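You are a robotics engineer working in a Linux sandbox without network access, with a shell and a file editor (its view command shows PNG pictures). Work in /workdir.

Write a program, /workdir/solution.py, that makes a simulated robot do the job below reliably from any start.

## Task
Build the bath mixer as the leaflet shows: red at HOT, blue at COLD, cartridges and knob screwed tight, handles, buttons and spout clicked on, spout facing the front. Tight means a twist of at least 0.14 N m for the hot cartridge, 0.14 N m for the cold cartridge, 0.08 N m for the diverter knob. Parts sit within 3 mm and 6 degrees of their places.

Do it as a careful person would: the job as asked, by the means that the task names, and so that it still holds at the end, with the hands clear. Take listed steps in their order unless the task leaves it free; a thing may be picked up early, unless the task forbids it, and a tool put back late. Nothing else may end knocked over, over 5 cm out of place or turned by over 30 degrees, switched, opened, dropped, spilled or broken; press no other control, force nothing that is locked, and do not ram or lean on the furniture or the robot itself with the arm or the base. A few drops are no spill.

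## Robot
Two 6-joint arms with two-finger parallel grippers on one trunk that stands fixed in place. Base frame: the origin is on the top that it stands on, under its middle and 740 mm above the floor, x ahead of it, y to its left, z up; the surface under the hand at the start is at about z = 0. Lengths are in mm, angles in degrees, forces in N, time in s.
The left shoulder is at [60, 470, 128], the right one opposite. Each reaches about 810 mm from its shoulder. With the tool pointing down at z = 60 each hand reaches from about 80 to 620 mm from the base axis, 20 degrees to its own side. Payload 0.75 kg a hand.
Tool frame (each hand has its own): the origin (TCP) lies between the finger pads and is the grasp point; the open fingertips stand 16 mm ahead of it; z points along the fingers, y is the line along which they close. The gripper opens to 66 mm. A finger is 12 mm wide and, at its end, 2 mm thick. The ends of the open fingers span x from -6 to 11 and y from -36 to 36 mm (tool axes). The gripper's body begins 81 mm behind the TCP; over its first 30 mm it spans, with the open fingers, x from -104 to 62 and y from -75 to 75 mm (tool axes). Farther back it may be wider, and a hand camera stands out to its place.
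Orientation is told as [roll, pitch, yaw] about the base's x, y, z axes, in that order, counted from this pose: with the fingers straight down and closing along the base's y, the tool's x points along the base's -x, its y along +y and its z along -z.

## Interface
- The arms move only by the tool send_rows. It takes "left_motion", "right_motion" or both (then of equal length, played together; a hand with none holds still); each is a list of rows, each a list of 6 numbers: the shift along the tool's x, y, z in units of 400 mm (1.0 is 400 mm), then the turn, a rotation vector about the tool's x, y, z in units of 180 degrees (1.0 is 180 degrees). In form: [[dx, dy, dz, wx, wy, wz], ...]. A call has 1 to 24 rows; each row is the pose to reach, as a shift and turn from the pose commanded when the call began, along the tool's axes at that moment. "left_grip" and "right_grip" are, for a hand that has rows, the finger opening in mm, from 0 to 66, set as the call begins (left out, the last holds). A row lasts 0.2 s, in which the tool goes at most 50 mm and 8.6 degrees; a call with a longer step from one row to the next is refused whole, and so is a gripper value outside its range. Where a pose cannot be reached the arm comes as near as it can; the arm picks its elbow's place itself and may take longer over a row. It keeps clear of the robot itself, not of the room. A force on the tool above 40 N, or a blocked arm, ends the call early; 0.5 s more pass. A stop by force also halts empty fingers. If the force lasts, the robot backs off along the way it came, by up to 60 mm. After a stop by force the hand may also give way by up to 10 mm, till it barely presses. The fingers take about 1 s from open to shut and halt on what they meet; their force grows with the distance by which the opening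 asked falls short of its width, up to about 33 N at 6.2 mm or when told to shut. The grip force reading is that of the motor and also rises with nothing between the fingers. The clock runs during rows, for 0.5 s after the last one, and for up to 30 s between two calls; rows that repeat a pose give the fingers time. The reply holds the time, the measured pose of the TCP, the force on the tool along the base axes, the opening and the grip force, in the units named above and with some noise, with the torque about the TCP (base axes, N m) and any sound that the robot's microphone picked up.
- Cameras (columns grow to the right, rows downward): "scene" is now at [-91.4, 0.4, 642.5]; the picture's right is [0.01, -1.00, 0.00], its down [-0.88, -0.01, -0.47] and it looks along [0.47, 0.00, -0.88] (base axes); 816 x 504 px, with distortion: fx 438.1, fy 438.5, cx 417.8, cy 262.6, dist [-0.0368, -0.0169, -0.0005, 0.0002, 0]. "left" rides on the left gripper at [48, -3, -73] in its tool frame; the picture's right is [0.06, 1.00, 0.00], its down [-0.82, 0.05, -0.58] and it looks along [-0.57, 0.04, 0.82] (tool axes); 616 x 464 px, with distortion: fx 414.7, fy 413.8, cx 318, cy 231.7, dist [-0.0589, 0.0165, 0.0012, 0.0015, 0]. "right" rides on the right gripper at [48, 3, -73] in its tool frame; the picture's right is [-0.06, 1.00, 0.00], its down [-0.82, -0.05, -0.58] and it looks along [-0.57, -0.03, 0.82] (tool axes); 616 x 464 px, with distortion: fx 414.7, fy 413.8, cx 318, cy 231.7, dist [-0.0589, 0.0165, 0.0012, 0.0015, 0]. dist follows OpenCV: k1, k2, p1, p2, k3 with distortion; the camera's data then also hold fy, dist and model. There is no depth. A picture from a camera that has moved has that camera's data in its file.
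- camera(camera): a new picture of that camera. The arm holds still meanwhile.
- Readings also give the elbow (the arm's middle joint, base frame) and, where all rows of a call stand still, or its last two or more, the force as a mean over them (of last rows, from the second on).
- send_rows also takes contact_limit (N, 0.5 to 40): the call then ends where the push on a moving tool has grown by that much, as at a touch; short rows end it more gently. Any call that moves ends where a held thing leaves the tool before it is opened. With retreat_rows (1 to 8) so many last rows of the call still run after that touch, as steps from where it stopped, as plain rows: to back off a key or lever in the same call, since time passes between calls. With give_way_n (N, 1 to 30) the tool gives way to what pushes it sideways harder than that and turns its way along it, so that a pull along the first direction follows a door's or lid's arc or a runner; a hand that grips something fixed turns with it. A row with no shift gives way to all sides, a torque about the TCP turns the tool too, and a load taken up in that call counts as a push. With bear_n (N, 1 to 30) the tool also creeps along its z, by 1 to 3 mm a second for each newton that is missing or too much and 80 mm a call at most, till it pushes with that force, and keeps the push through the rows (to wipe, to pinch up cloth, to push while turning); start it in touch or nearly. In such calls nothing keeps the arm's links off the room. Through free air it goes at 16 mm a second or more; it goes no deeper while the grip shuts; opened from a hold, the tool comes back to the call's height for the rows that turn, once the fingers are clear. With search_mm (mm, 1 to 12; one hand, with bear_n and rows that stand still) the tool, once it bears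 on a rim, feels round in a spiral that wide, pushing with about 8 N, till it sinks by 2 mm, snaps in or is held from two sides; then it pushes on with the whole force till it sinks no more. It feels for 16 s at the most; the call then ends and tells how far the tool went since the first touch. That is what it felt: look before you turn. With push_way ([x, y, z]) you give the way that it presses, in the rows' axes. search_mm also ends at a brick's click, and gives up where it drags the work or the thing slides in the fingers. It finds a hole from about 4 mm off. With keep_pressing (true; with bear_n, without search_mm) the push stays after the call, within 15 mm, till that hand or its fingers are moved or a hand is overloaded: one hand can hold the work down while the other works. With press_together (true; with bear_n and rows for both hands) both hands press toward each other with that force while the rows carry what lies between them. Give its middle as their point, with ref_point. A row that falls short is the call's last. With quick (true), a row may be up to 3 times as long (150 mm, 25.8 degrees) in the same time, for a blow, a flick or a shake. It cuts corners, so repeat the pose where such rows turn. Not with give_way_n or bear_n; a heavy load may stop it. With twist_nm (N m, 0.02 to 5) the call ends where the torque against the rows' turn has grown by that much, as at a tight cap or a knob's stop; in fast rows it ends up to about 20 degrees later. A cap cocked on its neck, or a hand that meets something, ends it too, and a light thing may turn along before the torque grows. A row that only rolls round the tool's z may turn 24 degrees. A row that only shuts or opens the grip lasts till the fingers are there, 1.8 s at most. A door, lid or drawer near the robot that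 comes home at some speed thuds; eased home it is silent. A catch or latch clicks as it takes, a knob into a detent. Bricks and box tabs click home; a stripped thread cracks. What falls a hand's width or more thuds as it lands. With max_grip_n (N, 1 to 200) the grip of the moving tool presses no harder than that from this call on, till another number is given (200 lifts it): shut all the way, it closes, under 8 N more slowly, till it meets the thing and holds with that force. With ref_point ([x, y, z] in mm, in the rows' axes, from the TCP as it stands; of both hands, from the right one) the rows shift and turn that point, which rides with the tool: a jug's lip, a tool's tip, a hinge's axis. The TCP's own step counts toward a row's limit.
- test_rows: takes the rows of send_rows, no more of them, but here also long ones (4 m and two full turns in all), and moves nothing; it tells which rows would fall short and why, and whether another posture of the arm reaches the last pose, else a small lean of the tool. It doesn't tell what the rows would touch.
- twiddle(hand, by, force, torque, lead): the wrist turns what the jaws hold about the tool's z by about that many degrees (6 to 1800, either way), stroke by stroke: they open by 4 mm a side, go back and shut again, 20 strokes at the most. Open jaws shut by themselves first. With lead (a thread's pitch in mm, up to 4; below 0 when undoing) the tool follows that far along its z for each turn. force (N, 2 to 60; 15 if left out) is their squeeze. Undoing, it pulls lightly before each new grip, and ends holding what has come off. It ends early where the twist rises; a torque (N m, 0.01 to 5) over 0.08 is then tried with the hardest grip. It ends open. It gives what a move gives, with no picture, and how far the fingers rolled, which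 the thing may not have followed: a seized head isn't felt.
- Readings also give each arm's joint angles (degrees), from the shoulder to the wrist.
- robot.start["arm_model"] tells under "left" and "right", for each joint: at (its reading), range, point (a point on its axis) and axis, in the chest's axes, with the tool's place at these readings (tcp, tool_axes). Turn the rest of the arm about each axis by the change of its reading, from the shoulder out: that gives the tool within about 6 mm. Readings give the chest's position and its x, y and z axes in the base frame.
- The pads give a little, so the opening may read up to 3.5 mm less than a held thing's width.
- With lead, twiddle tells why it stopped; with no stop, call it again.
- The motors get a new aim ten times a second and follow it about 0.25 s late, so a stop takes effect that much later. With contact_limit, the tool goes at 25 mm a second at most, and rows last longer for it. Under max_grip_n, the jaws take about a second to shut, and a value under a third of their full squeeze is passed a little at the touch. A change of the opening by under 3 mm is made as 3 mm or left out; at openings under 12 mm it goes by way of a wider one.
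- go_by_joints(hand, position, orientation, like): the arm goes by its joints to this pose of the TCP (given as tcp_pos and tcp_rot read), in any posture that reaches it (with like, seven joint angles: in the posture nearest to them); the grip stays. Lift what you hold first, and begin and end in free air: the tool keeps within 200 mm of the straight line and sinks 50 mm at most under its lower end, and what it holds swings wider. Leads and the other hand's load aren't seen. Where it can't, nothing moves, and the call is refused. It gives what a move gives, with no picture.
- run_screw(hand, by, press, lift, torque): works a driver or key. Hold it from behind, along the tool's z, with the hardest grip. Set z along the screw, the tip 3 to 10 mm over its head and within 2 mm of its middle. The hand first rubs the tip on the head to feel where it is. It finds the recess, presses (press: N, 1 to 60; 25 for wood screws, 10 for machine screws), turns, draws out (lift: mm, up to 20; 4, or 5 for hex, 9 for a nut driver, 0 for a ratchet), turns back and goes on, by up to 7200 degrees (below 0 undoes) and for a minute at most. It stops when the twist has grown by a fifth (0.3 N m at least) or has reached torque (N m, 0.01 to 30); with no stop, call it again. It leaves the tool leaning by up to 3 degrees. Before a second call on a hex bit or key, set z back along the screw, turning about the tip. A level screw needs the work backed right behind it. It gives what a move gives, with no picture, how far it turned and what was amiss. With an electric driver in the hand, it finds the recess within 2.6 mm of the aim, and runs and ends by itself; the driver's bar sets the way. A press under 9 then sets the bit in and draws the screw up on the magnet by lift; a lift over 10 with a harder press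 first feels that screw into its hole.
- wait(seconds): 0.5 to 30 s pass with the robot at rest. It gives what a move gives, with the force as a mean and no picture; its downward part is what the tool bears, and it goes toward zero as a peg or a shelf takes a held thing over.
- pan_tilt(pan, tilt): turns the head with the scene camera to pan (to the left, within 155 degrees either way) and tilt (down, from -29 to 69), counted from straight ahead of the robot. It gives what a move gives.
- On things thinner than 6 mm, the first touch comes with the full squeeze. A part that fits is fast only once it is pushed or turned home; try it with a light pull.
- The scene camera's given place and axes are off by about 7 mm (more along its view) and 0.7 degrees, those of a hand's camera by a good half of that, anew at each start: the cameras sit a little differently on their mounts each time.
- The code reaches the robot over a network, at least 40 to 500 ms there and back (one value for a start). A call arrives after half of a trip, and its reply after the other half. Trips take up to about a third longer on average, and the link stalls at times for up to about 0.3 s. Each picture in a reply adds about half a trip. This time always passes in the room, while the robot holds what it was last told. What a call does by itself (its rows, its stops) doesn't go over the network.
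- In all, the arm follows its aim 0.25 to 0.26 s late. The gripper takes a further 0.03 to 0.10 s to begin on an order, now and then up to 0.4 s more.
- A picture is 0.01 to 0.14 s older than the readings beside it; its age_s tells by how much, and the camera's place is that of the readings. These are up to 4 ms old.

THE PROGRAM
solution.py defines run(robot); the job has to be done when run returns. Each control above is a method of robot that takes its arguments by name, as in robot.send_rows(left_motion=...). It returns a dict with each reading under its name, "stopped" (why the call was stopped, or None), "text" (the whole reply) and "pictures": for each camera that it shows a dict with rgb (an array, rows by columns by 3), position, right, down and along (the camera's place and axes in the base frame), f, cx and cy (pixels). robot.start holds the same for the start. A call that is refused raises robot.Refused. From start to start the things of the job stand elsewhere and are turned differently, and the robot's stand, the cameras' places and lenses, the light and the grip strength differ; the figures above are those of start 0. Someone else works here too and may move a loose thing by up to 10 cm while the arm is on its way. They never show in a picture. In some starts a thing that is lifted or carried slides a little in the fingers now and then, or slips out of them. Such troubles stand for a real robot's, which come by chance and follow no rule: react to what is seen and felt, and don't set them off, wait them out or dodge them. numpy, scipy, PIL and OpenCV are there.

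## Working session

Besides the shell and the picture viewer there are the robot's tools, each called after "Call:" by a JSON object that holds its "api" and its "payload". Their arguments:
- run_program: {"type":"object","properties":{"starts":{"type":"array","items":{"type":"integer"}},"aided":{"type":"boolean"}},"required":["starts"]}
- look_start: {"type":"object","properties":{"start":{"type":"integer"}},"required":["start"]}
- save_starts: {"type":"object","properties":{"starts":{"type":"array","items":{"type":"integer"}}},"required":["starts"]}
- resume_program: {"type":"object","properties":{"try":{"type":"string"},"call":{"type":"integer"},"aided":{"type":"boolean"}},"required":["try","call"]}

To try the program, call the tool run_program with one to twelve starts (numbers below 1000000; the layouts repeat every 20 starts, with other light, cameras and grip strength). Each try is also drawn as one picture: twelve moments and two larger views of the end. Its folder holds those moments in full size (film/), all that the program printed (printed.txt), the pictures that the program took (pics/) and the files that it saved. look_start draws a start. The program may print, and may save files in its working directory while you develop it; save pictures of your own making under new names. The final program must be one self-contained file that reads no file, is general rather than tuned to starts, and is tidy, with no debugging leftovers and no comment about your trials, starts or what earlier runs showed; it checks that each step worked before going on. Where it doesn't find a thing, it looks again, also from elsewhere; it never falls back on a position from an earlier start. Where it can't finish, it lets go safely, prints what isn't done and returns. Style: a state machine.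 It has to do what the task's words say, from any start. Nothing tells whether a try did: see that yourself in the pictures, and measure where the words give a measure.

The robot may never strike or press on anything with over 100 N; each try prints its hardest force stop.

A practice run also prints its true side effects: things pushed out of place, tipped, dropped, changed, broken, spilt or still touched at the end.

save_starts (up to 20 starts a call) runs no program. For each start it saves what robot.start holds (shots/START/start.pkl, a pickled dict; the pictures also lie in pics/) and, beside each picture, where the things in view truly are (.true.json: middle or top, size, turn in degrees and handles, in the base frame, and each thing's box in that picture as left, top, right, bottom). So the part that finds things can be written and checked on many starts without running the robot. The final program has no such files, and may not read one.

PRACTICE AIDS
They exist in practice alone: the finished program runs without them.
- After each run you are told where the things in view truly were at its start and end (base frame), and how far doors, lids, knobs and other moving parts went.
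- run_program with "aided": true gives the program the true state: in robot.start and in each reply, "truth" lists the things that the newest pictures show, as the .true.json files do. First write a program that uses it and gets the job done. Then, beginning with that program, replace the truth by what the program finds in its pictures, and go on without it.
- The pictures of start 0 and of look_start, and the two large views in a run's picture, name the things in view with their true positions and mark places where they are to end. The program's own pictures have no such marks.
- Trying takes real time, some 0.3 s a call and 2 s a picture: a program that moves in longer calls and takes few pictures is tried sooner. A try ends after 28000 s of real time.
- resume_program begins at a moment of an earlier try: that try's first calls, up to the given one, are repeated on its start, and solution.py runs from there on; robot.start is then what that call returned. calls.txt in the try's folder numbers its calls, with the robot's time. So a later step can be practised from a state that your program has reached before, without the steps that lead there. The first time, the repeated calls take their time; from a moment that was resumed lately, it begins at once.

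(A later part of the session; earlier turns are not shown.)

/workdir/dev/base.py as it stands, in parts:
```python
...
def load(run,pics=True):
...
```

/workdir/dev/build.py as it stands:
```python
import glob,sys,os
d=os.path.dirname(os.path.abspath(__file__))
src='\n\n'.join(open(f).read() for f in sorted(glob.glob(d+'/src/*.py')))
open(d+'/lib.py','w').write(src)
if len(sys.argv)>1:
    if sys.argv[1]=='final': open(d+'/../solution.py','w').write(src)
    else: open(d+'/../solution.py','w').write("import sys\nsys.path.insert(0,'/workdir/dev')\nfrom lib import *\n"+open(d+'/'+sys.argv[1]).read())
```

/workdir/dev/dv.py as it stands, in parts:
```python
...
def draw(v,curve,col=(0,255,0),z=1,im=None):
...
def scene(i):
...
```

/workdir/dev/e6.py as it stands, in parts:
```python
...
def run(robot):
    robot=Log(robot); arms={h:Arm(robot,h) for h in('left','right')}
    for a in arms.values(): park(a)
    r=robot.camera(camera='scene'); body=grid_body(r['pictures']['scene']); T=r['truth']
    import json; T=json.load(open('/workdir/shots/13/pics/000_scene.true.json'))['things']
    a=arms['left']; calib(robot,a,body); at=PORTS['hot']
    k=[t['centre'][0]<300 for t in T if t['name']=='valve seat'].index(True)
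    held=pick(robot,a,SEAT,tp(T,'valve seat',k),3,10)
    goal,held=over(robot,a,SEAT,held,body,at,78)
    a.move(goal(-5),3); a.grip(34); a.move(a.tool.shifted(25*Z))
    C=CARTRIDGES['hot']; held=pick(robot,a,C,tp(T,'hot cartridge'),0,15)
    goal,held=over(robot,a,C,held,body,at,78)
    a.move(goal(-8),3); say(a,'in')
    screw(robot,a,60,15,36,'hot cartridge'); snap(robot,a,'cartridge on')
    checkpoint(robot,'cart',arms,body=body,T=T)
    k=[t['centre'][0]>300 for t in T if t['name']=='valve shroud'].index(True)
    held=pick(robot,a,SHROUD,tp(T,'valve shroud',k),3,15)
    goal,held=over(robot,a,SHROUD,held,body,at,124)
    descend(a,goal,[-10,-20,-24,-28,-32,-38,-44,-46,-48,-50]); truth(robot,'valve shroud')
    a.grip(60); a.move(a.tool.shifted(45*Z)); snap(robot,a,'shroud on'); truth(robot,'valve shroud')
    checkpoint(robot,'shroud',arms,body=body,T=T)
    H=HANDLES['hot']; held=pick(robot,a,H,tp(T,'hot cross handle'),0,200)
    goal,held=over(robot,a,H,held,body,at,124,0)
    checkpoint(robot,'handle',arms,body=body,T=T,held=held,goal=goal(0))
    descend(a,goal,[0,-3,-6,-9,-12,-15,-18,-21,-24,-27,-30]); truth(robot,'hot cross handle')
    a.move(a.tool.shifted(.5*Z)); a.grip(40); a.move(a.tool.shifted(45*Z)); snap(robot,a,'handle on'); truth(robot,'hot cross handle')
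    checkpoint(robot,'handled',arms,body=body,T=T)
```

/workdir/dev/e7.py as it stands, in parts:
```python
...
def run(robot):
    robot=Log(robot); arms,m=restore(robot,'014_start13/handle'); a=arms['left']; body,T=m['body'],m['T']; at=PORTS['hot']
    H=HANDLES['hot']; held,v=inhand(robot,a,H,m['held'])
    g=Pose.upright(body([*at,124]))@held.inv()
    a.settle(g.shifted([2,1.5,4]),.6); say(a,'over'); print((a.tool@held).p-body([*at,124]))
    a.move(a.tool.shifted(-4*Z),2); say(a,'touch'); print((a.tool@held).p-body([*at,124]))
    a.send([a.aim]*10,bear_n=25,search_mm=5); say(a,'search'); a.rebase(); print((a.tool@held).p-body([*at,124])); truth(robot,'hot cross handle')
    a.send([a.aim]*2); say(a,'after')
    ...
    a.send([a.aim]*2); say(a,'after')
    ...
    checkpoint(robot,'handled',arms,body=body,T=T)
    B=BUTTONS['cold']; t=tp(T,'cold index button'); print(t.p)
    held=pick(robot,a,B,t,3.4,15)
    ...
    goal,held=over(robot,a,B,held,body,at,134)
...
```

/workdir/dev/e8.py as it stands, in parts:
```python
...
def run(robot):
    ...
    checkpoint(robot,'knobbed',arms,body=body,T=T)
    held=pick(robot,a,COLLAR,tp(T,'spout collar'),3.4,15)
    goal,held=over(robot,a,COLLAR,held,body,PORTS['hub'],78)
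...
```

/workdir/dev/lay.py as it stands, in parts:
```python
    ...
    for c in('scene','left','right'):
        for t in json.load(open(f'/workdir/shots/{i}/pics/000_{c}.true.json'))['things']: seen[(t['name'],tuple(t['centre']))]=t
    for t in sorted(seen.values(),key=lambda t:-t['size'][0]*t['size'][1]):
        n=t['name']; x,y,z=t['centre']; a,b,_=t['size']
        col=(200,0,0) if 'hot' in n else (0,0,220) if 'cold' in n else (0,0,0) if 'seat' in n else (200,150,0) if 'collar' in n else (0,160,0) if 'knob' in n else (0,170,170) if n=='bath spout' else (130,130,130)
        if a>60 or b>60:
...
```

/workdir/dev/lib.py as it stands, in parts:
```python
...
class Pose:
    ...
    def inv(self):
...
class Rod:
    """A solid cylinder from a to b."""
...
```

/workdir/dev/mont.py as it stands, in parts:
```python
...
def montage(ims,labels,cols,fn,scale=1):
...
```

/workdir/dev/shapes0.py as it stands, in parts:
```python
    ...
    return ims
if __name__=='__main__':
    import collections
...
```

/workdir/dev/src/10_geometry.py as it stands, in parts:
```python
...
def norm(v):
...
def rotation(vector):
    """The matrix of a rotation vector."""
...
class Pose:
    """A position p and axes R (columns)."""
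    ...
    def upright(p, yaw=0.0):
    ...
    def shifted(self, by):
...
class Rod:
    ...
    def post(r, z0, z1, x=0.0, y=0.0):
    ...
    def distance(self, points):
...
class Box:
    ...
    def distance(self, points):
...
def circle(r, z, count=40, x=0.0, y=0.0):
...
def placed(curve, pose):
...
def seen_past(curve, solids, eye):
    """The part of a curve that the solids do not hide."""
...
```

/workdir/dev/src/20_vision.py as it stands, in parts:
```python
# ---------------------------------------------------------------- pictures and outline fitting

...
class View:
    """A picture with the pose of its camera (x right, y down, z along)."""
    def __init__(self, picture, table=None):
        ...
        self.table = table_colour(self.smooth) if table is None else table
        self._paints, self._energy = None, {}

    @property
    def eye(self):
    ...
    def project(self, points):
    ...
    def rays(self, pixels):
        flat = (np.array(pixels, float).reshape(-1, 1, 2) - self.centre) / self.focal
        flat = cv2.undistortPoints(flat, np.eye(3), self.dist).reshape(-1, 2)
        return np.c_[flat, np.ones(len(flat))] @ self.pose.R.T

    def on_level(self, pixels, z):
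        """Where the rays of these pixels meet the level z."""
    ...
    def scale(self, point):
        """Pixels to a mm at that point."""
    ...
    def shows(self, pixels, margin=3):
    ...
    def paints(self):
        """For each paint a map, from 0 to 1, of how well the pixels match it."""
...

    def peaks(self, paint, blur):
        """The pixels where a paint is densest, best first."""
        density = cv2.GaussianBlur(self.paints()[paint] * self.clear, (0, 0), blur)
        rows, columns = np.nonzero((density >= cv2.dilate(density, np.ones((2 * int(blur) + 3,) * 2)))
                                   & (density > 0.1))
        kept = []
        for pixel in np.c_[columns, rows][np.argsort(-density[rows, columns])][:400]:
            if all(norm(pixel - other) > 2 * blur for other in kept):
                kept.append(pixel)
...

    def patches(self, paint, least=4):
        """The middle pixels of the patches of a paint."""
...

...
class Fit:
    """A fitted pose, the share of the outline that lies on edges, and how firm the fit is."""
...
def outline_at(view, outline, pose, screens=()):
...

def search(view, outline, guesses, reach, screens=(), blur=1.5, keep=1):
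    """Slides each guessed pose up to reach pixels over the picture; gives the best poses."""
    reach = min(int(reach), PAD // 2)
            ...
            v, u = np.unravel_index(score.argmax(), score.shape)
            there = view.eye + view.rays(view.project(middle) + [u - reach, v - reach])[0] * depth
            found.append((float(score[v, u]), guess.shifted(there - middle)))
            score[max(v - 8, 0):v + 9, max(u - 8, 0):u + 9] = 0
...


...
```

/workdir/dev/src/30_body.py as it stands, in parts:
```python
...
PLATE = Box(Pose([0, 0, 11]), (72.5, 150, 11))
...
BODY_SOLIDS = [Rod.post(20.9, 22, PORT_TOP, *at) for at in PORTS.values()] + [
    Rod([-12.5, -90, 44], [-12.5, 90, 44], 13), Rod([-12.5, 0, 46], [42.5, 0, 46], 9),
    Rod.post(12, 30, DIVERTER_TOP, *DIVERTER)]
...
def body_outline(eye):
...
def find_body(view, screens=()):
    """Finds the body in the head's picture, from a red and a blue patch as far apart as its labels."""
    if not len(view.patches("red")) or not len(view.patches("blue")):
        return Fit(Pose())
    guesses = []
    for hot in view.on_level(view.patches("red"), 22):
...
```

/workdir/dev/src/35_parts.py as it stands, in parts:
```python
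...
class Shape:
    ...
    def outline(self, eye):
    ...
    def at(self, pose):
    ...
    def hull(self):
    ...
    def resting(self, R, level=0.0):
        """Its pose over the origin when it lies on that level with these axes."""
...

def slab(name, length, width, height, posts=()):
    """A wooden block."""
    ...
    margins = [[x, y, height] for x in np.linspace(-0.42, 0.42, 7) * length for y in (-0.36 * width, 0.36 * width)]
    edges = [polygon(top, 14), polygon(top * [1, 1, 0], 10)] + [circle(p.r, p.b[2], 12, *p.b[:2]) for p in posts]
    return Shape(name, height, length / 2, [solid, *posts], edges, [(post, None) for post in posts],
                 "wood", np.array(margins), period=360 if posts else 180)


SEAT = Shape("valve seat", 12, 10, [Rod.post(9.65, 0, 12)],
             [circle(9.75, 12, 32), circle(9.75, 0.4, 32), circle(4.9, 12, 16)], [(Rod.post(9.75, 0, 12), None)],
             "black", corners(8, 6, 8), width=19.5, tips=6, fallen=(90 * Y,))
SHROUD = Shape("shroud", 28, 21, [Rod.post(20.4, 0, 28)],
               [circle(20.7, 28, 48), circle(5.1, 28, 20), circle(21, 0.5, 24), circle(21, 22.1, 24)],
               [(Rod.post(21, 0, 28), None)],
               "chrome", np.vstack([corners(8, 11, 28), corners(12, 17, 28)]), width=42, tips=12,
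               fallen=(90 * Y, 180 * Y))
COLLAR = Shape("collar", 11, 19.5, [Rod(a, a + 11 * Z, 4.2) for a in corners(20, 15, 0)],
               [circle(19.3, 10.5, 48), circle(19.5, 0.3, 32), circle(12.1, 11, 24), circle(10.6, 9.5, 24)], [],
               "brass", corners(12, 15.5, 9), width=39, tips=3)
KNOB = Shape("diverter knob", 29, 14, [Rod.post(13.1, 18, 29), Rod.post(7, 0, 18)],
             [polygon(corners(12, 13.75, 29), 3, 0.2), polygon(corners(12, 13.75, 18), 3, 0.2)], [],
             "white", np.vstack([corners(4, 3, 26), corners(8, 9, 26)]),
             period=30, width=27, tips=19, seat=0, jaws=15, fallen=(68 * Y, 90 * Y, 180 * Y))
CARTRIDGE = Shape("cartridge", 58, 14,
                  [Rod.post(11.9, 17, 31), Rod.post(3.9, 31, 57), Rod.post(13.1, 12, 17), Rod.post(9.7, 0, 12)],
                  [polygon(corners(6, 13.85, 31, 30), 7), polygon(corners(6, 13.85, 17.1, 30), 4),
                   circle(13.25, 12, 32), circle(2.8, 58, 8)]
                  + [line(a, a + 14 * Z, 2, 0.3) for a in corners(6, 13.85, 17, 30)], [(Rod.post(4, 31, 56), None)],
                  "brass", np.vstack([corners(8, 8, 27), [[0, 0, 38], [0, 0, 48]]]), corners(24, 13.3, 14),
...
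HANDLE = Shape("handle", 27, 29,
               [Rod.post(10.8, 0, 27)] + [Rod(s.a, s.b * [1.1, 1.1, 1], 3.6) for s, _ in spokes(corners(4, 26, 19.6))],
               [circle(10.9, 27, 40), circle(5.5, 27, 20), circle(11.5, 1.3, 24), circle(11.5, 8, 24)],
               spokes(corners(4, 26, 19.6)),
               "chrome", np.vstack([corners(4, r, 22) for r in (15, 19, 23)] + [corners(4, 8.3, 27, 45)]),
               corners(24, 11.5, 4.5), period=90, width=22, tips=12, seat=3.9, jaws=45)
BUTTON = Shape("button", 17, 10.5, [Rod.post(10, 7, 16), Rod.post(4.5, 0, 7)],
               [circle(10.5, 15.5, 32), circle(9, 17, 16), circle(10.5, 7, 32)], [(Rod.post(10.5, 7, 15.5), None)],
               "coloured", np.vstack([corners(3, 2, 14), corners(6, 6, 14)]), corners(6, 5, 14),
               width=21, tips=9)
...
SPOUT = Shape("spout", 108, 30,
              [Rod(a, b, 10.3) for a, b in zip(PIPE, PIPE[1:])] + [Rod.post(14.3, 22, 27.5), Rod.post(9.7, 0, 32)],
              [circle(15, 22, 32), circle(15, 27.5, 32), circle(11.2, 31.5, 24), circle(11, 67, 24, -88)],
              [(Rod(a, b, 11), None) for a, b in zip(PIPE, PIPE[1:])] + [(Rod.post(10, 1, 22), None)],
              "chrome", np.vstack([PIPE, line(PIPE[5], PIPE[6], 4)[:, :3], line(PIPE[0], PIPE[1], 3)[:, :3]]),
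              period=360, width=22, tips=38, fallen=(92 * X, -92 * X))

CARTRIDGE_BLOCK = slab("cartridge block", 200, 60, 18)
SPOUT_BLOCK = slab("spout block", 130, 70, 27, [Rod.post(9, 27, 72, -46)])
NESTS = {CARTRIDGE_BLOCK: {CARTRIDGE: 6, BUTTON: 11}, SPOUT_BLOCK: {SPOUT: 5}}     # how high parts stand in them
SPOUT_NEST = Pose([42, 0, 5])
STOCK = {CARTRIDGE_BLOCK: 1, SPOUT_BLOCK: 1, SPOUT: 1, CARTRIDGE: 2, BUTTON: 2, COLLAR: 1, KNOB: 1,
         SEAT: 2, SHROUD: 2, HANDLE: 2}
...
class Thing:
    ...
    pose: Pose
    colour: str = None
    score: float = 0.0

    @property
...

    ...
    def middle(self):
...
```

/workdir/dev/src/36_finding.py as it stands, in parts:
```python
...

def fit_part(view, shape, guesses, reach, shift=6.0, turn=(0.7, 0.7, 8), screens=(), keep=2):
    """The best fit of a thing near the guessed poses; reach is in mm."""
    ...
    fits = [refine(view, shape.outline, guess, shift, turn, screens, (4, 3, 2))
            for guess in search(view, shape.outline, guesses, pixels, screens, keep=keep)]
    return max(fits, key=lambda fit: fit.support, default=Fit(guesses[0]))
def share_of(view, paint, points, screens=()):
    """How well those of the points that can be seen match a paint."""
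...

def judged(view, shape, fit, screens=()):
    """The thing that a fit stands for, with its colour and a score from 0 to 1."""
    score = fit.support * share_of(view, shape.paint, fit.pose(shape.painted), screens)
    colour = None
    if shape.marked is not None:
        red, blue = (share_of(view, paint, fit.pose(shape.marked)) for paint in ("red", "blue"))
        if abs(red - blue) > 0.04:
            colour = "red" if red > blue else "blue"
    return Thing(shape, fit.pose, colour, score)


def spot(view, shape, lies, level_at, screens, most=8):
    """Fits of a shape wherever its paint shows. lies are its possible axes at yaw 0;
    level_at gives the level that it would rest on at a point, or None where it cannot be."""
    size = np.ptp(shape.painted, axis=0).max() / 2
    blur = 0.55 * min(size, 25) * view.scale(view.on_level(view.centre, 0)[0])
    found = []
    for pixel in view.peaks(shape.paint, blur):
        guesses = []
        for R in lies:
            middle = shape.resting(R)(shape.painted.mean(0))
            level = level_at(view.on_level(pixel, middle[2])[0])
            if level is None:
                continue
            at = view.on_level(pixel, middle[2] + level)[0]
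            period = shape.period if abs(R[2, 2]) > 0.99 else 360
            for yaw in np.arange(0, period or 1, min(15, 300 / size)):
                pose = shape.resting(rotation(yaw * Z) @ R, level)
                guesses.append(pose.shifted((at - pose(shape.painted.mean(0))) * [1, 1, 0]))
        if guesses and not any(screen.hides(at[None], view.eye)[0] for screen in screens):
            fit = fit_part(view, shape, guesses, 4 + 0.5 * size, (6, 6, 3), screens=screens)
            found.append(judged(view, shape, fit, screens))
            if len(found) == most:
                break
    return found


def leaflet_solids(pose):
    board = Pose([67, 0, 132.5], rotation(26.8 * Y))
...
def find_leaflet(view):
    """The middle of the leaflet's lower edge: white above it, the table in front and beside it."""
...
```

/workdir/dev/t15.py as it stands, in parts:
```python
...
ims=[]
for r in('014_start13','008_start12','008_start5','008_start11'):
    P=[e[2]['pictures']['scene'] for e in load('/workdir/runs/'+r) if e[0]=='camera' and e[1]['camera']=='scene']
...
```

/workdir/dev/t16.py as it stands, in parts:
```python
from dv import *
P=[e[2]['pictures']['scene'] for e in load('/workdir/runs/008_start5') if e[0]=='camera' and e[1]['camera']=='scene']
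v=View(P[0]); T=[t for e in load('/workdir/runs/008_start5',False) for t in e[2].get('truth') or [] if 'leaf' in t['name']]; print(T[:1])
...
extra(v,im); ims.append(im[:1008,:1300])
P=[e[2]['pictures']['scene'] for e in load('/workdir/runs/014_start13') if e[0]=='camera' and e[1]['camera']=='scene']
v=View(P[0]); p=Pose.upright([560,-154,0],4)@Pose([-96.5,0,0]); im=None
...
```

View /workdir/pics/a.png

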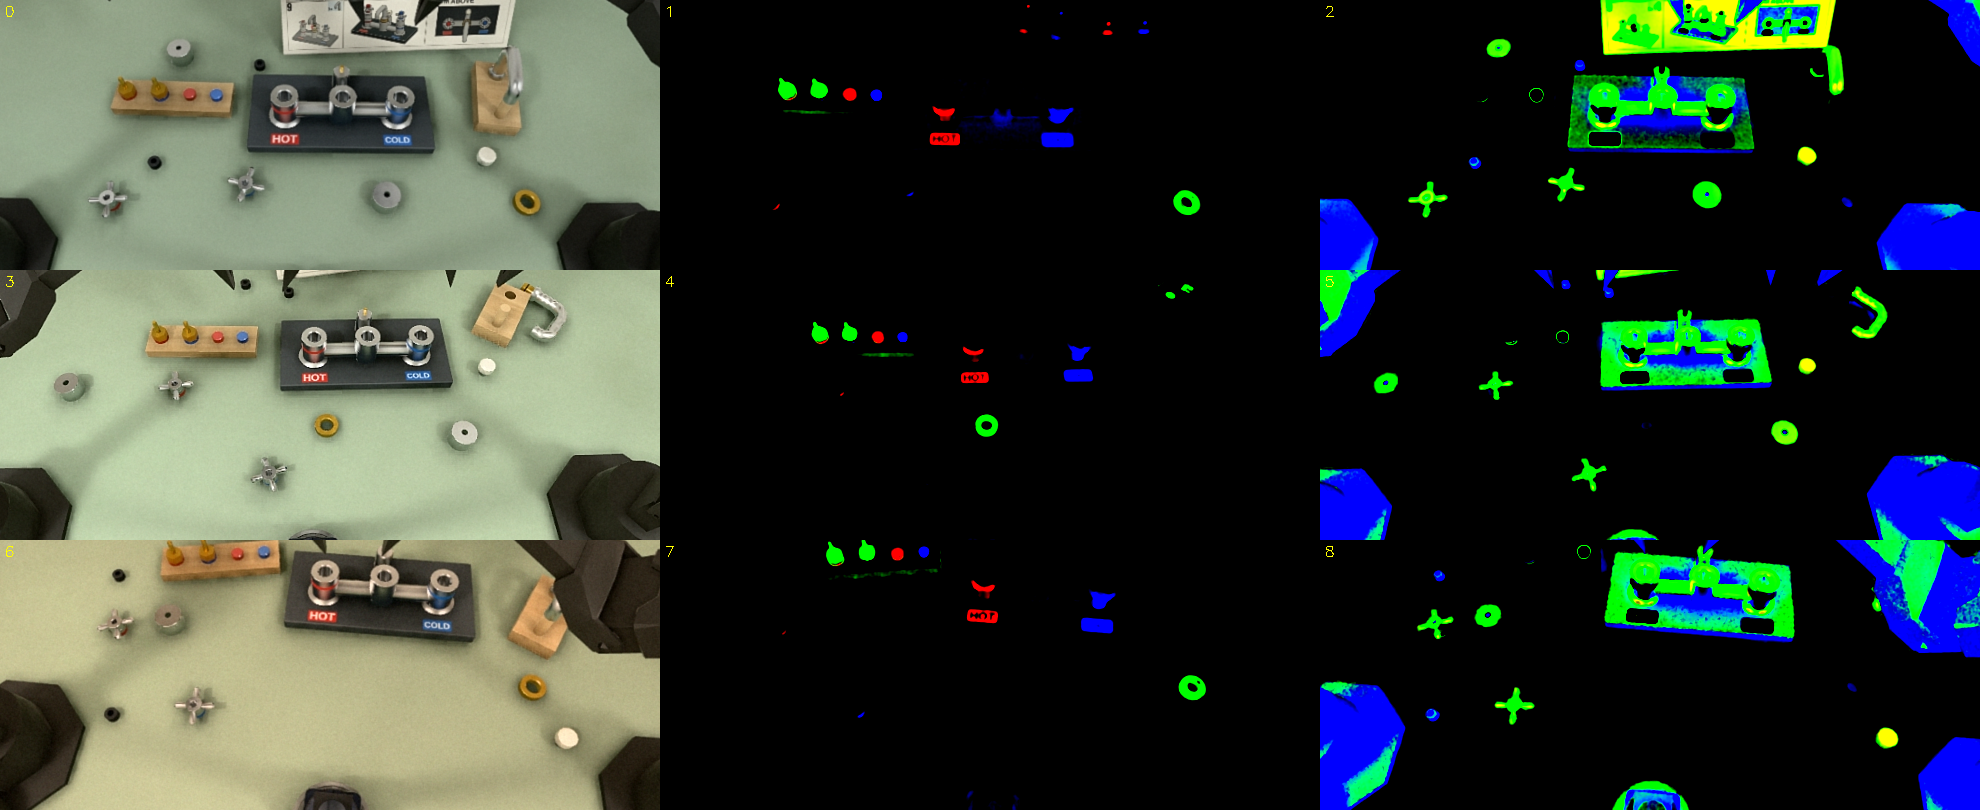

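```bash
cd /workdir/dev; python3 - <<'E'
p='/workdir/dev/src/20_vision.py'; s=open(p).read()
a=s.index('    def peaks('); b=s.index('    def patches(')
s=s[:a]+'''    def peaks(self, paint, blur):
        """The pixels where a paint is densest, best first."""
        density = cv2.GaussianBlur(self.paints()[paint] * self.clear, (0, 0), blur)
        rows, columns = np.nonzero((density >= cv2.dilate(density, np.ones((2 * int(blur) + 3,) * 2)))
                                   & (density > 0.1))
        return np.c_[columns, rows][np.argsort(-density[rows, columns])]

'''+s[b:]
s=s.replace('''        flat = (np.array(pixels, float).reshape(-1, 1, 2) - self.centre) / self.focal
''','''        flat = (np.array(pixels, float).reshape(-1, 1, 2) - self.centre) / self.focal
        if not len(flat):
            return np.zeros((0, 3))
''')
open(p,'w').write(s)
p='/workdir/dev/src/30_body.py'; s=open(p).read()
s=s.replace('''    if not len(view.patches("red")) or not len(view.patches("blue")):
        return Fit(Pose())
''','')
open(p,'w').write(s)
p='/workdir/dev/src/35_parts.py'; s=open(p).read()
s=s.replace('''    colour: str = None
    score: float = 0.0
''','''    score: float = 0.0          # how well it matched the picture, from 0 to 1
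    redness: float = 0.0        # above 0 if it is marked red, below if blue
''')
s=s.replace('''SPOUT_NEST = Pose([42, 0, 5])
''','''SPOUT_NEST = Pose([42, 0, 5])
''')
open(p,'w').write(s)
p='/workdir/dev/src/36_finding.py'; s=open(p).read()
a=s.index('def judged('); b=s.index('def leaflet_solids')
s=s[:a]+'''def judged(view, shape, fit, screens=()):
    """The thing that a fit stands for."""
    thing = Thing(shape, fit.pose, fit.support * share_of(view, shape.paint, fit.pose(shape.painted), screens))
    if shape.marked is not None:
        marks = fit.pose(shape.marked)
        thing.redness = share_of(view, "red", marks) - share_of(view, "blue", marks)
    return thing


def spot(view, shape, lies, levels, screens, most=8):
    """Fits of a shape wherever its paint shows.

    lies are the axes that it may have, apart from its yaw. levels gives, for points, the level
    that it would rest on there, or nan where it cannot be.
    """
    core, size = shape.painted.mean(0), np.ptp(shape.painted, axis=0).max() / 2
    height = shape.resting(lies[0])(core)[2]
    pixels = view.peaks(shape.paint, 0.55 * min(size, 25) * view.scale(view.on_level(view.centre, 0)[0]))
    points = view.on_level(pixels, height)
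    seeds = seen_past(np.c_[points, pixels, levels(points)], screens, view.eye)
    seeds = seeds[np.isfinite(seeds[:, 5])]
    found = []
    while len(seeds) and len(found) < most:
        guesses = []
        for R in lies:
            period = shape.period if abs(R[2, 2]) > 0.99 else 360
            for yaw in np.arange(0, period or 1, min(15, 300 / size)):
                pose = shape.resting(rotation(yaw * Z) @ R, seeds[0, 5])
                guesses.append(pose.shifted(view.on_level(seeds[0, 3:5], pose(core)[2])[0] - pose(core)))
        fit = fit_part(view, shape, guesses, 4 + 0.5 * size, (6, 6, 3), screens=screens)
        found.append(judged(view, shape, fit, screens))
        seeds = seeds[np.linalg.norm(seeds[:, :3] - seeds[0, :3], axis=1) > 6 + size / 2]
    return found


'''+s[b:]
open(p,'w').write(s)
E
cat > src/50_table.py <<'E'
# ---------------------------------------------------------------- what is known of the table

POLE = [Rod.post(58, 0, 60), Rod([0, 0, 0], [-130, 0, 620], 36)]
LEAST_SCORE = 0.3


def clearance(points, solids):
    return min((solid.distance(points).min() for solid in solids), default=1e3)


class Table:
    """The body with what is mounted on it, the loose things, and what stands in the way."""

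    def __init__(self, shoulders):
        self.fixtures = POLE + [Rod.post(r, 0, top, *shoulder[:2]) for shoulder in shoulders
                                for r, top in ((105, 22), (64, 85), (52, 165))]
        self.leaflet = []
        self.body = Pose()
        self.mounted = {}           # by step, with poses in the body's frame
        self.loose = []

    def assembly(self):
        solids = [PLATE] + BODY_SOLIDS + [solid for thing in self.mounted.values() for solid in thing.solids]
        return [solid.at(self.body) for solid in solids]

    def assembly_outline(self, eye):
        things = list(self.mounted.values())
        curves = [seen_past(body_outline(eye), [solid for thing in things for solid in thing.solids], eye)]
        for thing in things:
            others = BODY_SOLIDS + [solid for other in things if other is not thing for solid in other.solids]
            curves.append(seen_past(placed(thing.shape.outline(thing.pose.inv()(eye)), thing.pose), others, eye))
        return np.vstack(curves)

    def solids(self, without=()):
        return (self.fixtures + self.leaflet + self.assembly()
                + [solid for thing in self.loose if thing not in without for solid in thing.solids])

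    def blocks(self):
        return [thing for thing in self.loose if thing.shape in NESTS]

    def levels(self, shape, points):
        """The level that a shape would rest on at these points; nan where it cannot be."""
        points = points * [1, 1, 0] + 5 * Z
        levels = np.where((points[:, 0] > -60) & (points[:, 0] < 720) & (np.abs(points[:, 1]) < 600), 0.0, np.nan)
        for solid in self.fixtures + self.leaflet + [PLATE.at(self.body)]:
            levels[solid.distance(points) < 2] = np.nan
        for block in self.blocks():
            levels[block.solids[0].distance(points) < 0] = NESTS[block.shape].get(shape, np.nan)
        return levels

    def missing(self, shape):
        return STOCK[shape] - sum(thing.shape is shape for thing in self.loose + list(self.mounted.values()))

    def sight(self, view, shape, fallen=False):
        """All that might be a thing of this shape in the picture."""
        screens = self.fixtures + self.leaflet + self.assembly()
        if shape not in NESTS:
            screens = screens + [solid for block in self.blocks() for solid in block.solids[1:]]
        if shape is SPOUT and not fallen:
            nests = [block.pose @ SPOUT_NEST for block in self.blocks() if block.shape is SPOUT_BLOCK]
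            return [judged(view, shape, fit_part(view, shape, [nest], 6, 4, (1, 1, 3))) for nest in nests]
        lies = [rotation(vector) for vector in shape.fallen] if fallen else [np.eye(3)]
        return spot(view, shape, lies, lambda points: self.levels(shape, points), screens) if lies else []

    def admit(self, sighted):
        """Takes the best of the sighted things into the stock, as far as they are missing."""
        for thing in sorted(sighted, key=lambda thing: -thing.score):
            others = [solid for other in self.loose if thing.shape not in NESTS.get(other.shape, ())
                      for solid in other.solids]
            if (thing.score > LEAST_SCORE and self.missing(thing.shape) > 0
                    and clearance(thing.pose(thing.shape.hull), others) > -4):
                self.loose.append(thing)

    def survey(self, view):
        """Adds the missing things that the picture shows: blocks first, upright before fallen."""
        parts = [shape for shape in STOCK if shape not in NESTS]
        for shapes, fallen in ((NESTS, False), (parts, False), (parts, True)):
            self.admit([thing for shape in shapes if self.missing(shape) > 0
                        for thing in self.sight(view, shape, fallen)])
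E
python3 build.py; cat > t17.py <<'E'
from dv import *
import sys
NAMES={'valve seat':SEAT,'valve shroud':SHROUD,'spout collar':COLLAR,'cartridge':CARTRIDGE,'cross handle':HANDLE,'index button':BUTTON,'bath spout':SPOUT,'diverter knob':KNOB,'cartridge block':CARTRIDGE_BLOCK,'spout block':SPOUT_BLOCK}
def kind(t): return NAMES.get(t['name'].replace('hot ','').replace('cold ',''))
def alltrue(i):
    seen={}
    for c in('scene','left','right'):
        for t in json.load(open(f'/workdir/shots/{i}/pics/000_{c}.true.json'))['things']: seen[(t['name'],tuple(t['centre']))]=t
    return list(seen.values())
def mid(t): return t.pose(t.shape.hull.min(0)/2+t.shape.hull.max(0)/2)
def table_of(v):
    b=find_body(v).pose; v.pose=v.pose.shifted(-b.p*Z); T=Table([np.array([60,470,128]),np.array([60,-470,128])]); T.body=Pose.upright(b.p*[1,1,0],b.yaw)
    lf=find_leaflet(v); T.leaflet=leaflet_solids(lf) if lf else []; T.survey(v); return T
def report(i,v):
    t0=time.time(); T=table_of(v); TT=alltrue(i%20); off=T.body.p-[round((T.body.p[0]-20)/50)*50+20,round(T.body.p[1]/50)*50,0]; o=[]
    for t in sorted(T.loose,key=lambda t:list(STOCK).index(t.shape)):
        C=[(norm((mid(t)-off-c['centre'])[:2]),c['name']) for c in TT if kind(c) is t.shape]; d,n=min(C or [(99,'')])
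        bad='' if t.shape.marked is None or (t.redness>=max(x.redness for x in T.loose if x.shape is t.shape))==n.startswith('hot') else '?'
        o.append(f"{t.shape.name.split()[-1][:3]}{t.score*100:.0f}/{d:.0f}{'!' if d>15 else ''}{bad}")
    print(i,'L' if T.leaflet else '-',' '.join(o),'MISS',[s.name for s in STOCK if T.missing(s)],'%.0fs'%(time.time()-t0))
    return T
if __name__=='__main__':
  for i in map(int,sys.argv[1:]): report(i,scene(i))
E
python3 t17.py $(seq 0 19)
```

```text
0 L blo80/7 blo48/8 car69/5 car68/7 but93/4 but86/5 col94/2 kno96/2 shr75/4 shr72/2 han68/6 han61/5 MISS ['spout', 'valve seat'] 7s
1 L blo74/4 blo75/5 spo36/9 car69/4 car67/4 but82/3 but80/3 col91/1 kno93/1 shr71/1 shr51/3 han70/3 MISS ['valve seat', 'handle'] 7s
2 - blo78/4 blo44/495! spo33/412! car59/6 col94/3 kno98/3 shr34/733! shr32/368! MISS ['cartridge', 'button', 'valve seat', 'handle'] 8s
3 L blo70/4 blo60/2 car66/3 car64/2 but76/9 but75/1 col90/2 kno93/2 sea75/0 sea74/2 shr75/1 shr67/3 han59/1 han57/0 MISS ['spout'] 6s
4 L blo74/7 blo41/11 car66/4 car65/5 but87/8 but80/8 col88/1 kno93/4 shr82/3 shr75/3 han59/3 han54/3 MISS ['spout', 'valve seat'] 8s
5 L blo69/1 blo83/7 spo32/14 car65/2 car65/0 but89/1 but76/0 col85/0 kno89/2 sea77/0 sea59/2 shr89/1 shr80/1 han48/1 han47/1 MISS [] 6s
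6 L blo67/4 blo45/99! car57/4 col91/2 kno84/1 sea34/793! shr85/0 shr63/20! han65/1 han46/1 MISS ['spout', 'cartridge', 'button', 'valve seat'] 10s
7 L blo67/3 blo80/8 spo46/6 car65/2 car64/1 but77/1 but77/1 col90/3 kno96/4 shr77/1 shr63/2 han49/1 han48/2 MISS ['valve seat'] 7s
8 L blo76/2 blo63/7 car69/11 car64/11 but82/12 but76/14 kno77/8 shr81/8 shr72/5 han67/3 han64/4 MISS ['spout', 'collar', 'valve seat'] 9s
9 - blo78/2 blo42/99! car66/4 car63/5 but75/4 but75/3 col58/2 kno91/7 shr78/2 shr32/238! MISS ['spout', 'valve seat', 'handle'] 8s
10 L blo75/7 blo59/16! spo33/13 car71/4 car62/3 but87/9 but85/9 col88/1 kno89/1 sea69/2 sea65/1 shr84/1 shr75/2 han61/2 han43/1 MISS [] 3s
11 L blo76/17! blo58/10 car67/2 car67/3 but79/8 but70/9 col93/3 kno95/3 sea34/239! shr64/417! shr38/400! han61/2 han43/4 MISS ['spout', 'valve seat'] 9s
12 L blo70/3 blo44/19! car64/4 car60/3 but85/3 but82/2 col91/1 kno93/1 shr36/773! han68/4 MISS ['spout', 'valve seat', 'shroud', 'handle'] 8s
13 L blo67/99! blo34/15 car64/9 car60/8 but86/10 but82/11 col91/5 kno95/5 shr80/1 shr63/24! han70/4 han50/1 MISS ['spout', 'valve seat'] 7s
14 L blo78/4 blo42/12 car67/3 car65/4 but86/8 but77/8 col88/3 kno91/3 shr84/1 shr77/0 han63/1 han56/0 MISS ['spout', 'valve seat'] 8s
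15 L blo70/3 blo55/13 car63/2 car52/1 but79/0 but72/0 col85/1 kno82/3 sea53/742! sea53/743! shr75/1 shr69/1 han65/1 han62/1 MISS ['spout'] 8s
16 L blo81/15 blo54/9 spo31/193! car64/5 car61/4 but77/9 but69/10 col89/2 kno88/3 sea43/388! shr80/0 shr68/0 han42/1? MISS ['valve seat', 'handle'] 8s
17 L blo62/5 car65/3 car60/4 but87/7 but86/6 col91/1 kno89/2 sea54/840! sea46/842! shr87/1 shr37/2 han60/1 MISS ['spout block', 'spout', 'handle'] 9s
18 - blo72/2 blo57/29! car53/2 car49/1 but80/2 but76/1 col91/2 kno96/6 shr72/4 shr65/3 han67/2 han61/2 MISS ['spout', 'valve seat'] 7s
19 L blo67/7 blo49/12 car61/5 car57/2 but89/8 but73/9 col91/3 kno88/3 sea82/2 sea70/2 shr76/1 shr71/3 han38/499!? han36/1 MISS ['spout'] 7s
```

```bash
cd /workdir/dev; cat > t19.py <<'E'
from t17 import *
ims=[]
for r in('014_start13','008_start12','008_start5','008_start11'):
    P=[e[2]['pictures']['scene'] for e in load('/workdir/runs/'+r) if e[0]=='camera' and e[1]['camera']=='scene']
    v=View(P[0]); T=report(int(r.split('start')[1]),v); im=None
    b=[t for t in T.loose if t.shape is SPOUT_BLOCK][0]
    S=T.sight(v,SPOUT); print([(round(s.score,2),s.pose.p.round(),round(s.pose.yaw)) for s in S],b.pose.p,b.pose.yaw)
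    for t in [b]+[t for t in T.loose if t.shape is SPOUT]+S*(r!='008_start5'): im=draw(v,outline_at(v,t.shape.outline,t.pose),(255,0,255) if t is b else (255,0,0),4,im)
    u,w=(v.project(b.pose.p+40*Z)*4).astype(int); ims.append(im[max(w-260,0):w+240,u-220:u+260])
montage(ims,range(4),4,'/workdir/pics/a.png',1)
E
python3 t19.py
```

```text
13 L blo71/99! blo38/14 car61/9 car56/9 but79/10 but76/11 col91/5 kno93/5 shr85/1 shr79/3 han72/4 han61/1 MISS ['spout', 'valve seat'] 6s
[(0.2, array([ 308., -294.,   17.]), 171)] [ 347.73 -298.86   12.64] 171.16363169248098
12 L blo72/4 blo84/10 car63/4 car60/4 but87/2 but82/2 col95/1 kno95/1 shr76/3 shr65/3 han67/4 han63/3 MISS ['spout', 'valve seat'] 6s
[(0.29, array([ 385., -310.,   17.]), 145)] [ 418.4  -336.36   11.97] 144.808700548873
5 L blo71/5 blo80/7 car63/6 car63/5 but89/9 but77/10 col90/4 kno93/2 sea84/0 sea62/2 shr85/1 shr72/0 han64/0 han56/1 MISS ['spout'] 6s
[(0.04, array([ 433., -157.,   10.]), 19)] [ 395.93 -166.25    7.99] 20.238961797092983
11 L blo74/3 blo65/9 car73/3 car72/4 but79/2 but72/2 col94/3 kno95/3 sea92/1 sea77/3 shr33/432! shr68/471! han79/2 han45/3 MISS ['spout'] 7s
[(0.2, array([ 440., -428.,   12.]), 179)] [ 486.53 -426.75   10.39] 179.25742557361886
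```

View /workdir/pics/a.png

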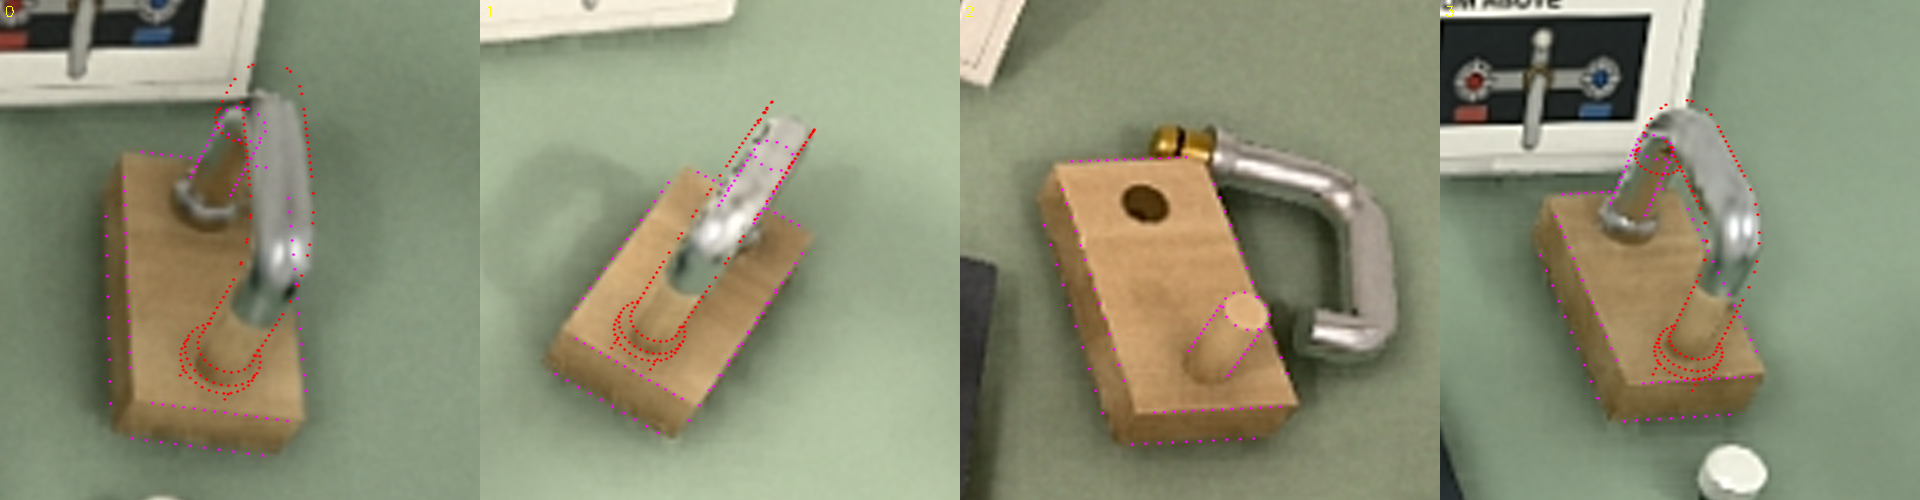

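```bash
cd /workdir/dev; python3 - <<'E'
def sub(p,*pairs):
    p='/workdir/dev/src/'+p; s=open(p).read()
    for a,b in pairs:
        assert a in s,a
        s=s.replace(a,b)
    open(p,'w').write(s)
sub('20_vision.py',
('''def search(view, outline, guesses, reach, screens=(), blur=1.5, keep=1):
    """Slides each guessed pose up to reach pixels over the picture; gives the best poses."""''',
'''def search(view, outline, guesses, reach, screens=(), blur=1.5, keep=1, level=False):
    """Slides each guessed pose up to reach pixels over the picture; gives the best poses.

    They keep their distance from the camera or, with level, their height.
    """'''),
('''            there = view.eye + view.rays(view.project(middle) + [u - reach, v - reach])[0] * depth
''','''            pixel = view.project(middle) + [u - reach, v - reach]
            there = view.on_level(pixel, middle[2])[0] if level else view.eye + view.rays(pixel)[0] * depth
'''),
('''        """The pixels where a paint is densest, best first."""
        density = cv2.GaussianBlur(self.paints()[paint] * self.clear, (0, 0), blur)
''','''        """The pixels where a paint is denser than around them, best first."""
        cover = self.paints()[paint] * self.clear
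        density = cv2.GaussianBlur(cover, (0, 0), blur) - cv2.GaussianBlur(cover, (0, 0), 3 * blur)
'''),('density > 0.1','density > 0.07'))
sub('36_finding.py',
('''def fit_part(view, shape, guesses, reach, shift=6.0, turn=(0.7, 0.7, 8), screens=(), keep=2):''',
'''def fit_part(view, shape, guesses, reach, shift=(6, 6, 2), turn=(0.7, 0.7, 8), screens=(), level=True):'''),
('screens, keep=keep)]','screens, keep=3, level=level)]'),
('4 + 0.5 * size, (6, 6, 3), screens=screens','4 + 0.5 * size, screens=screens'),('most=8','most=10'))
sub('35_parts.py',
('''def slab(name, length, width, height, posts=()):''','''def slab(name, length, width, height, posts=(), holes=()):'''),
('''[circle(p.r, p.b[2], 12, *p.b[:2]) for p in posts]
''','''list(holes)
    edges += [circle(post.r, post.b[2], 12, *post.b[:2]) for post in posts]
'''),('[Rod.post(9, 27, 72, -46)])','[Rod.post(9, 27, 72, -46)], [circle(10.5, 27, 16, 42)])'))
sub('50_table.py',
('''    def sight(self, view, shape, fallen=False):
        """All that might be a thing of this shape in the picture."""
        screens = self.fixtures + self.leaflet + self.assembly()
''','''    def sight(self, view, shape, fallen=False):
        """All that might be a thing of this shape in the picture."""
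        screens = self.fixtures + self.leaflet + self.assembly() + view.screens
'''),
('''            nests = [block.pose @ SPOUT_NEST for block in self.blocks() if block.shape is SPOUT_BLOCK]
            return [judged(view, shape, fit_part(view, shape, [nest], 6, 4, (1, 1, 3))) for nest in nests]
''','''            nests = [block.pose @ Pose.upright([0, 0, 0], end) @ SPOUT_NEST
                     for block in self.blocks() if block.shape is SPOUT_BLOCK for end in (0, 180)]
            return [judged(view, shape, fit_part(view, shape, [nest], 8, turn=(1, 1, 3))) for nest in nests]
'''))
sub('20_vision.py',('''        self._paints, self._energy = None, {}
''','''        self.screens = []       # what stands between the camera and the table
        self._paints, self._energy = None, {}
'''))
E
python3 build.py; python3 t19.py
```

```text
13 L blo51/99! blo37/4 spo36/1 car58/4 car56/10 but80/2 but76/3 col91/4 kno93/5 sea82/3 sea76/2 shr85/1 shr79/4 han72/3 han62/1 MISS [] 4s
[(0.25, array([ 319., -300.,    5.]), 173), (0.36, array([ 399., -313.,    4.]), -9)] [ 356.94 -304.42   -0.35] 172.14864329181808
12 L blo71/3 blo76/1 spo51/7 car63/3 car60/3 but87/2 but82/2 col96/1 kno95/1 sea72/0 sea63/3 shr76/2 shr65/4 han67/4 han64/2 MISS [] 3s
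[(0.3, array([ 394., -316.,    5.]), 143), (0.51, array([ 465., -367.,    5.]), -34)] [ 427.6  -342.8     0.44] 144.82846010522255
5 L blo71/1 blo79/0 spo38/6 car65/0 car62/1 but90/0 but76/0 col90/1 kno93/2 sea84/0 sea62/1 shr87/0 shr72/0 han63/0 han54/1 MISS [] 7s
[(0.05, array([ 439., -159.,    3.]), 20), (0.03, array([ 364., -185.,    4.]), -159)] [ 402.83 -169.27   -1.01] 20.570641075365373
11 L blo74/1 blo41/7 spo37/6 car74/2 car72/3 but77/2 but73/2 col93/1 kno95/3 sea92/1 sea77/3 shr75/0 shr54/3 han80/3 han45/4 MISS [] 4s
[(0.21, array([ 448., -438.,    4.]), -178), (0.37, array([ 540., -436.,    5.]), 0)] [ 487.5  -433.46   -0.47] -179.11727550630613
```

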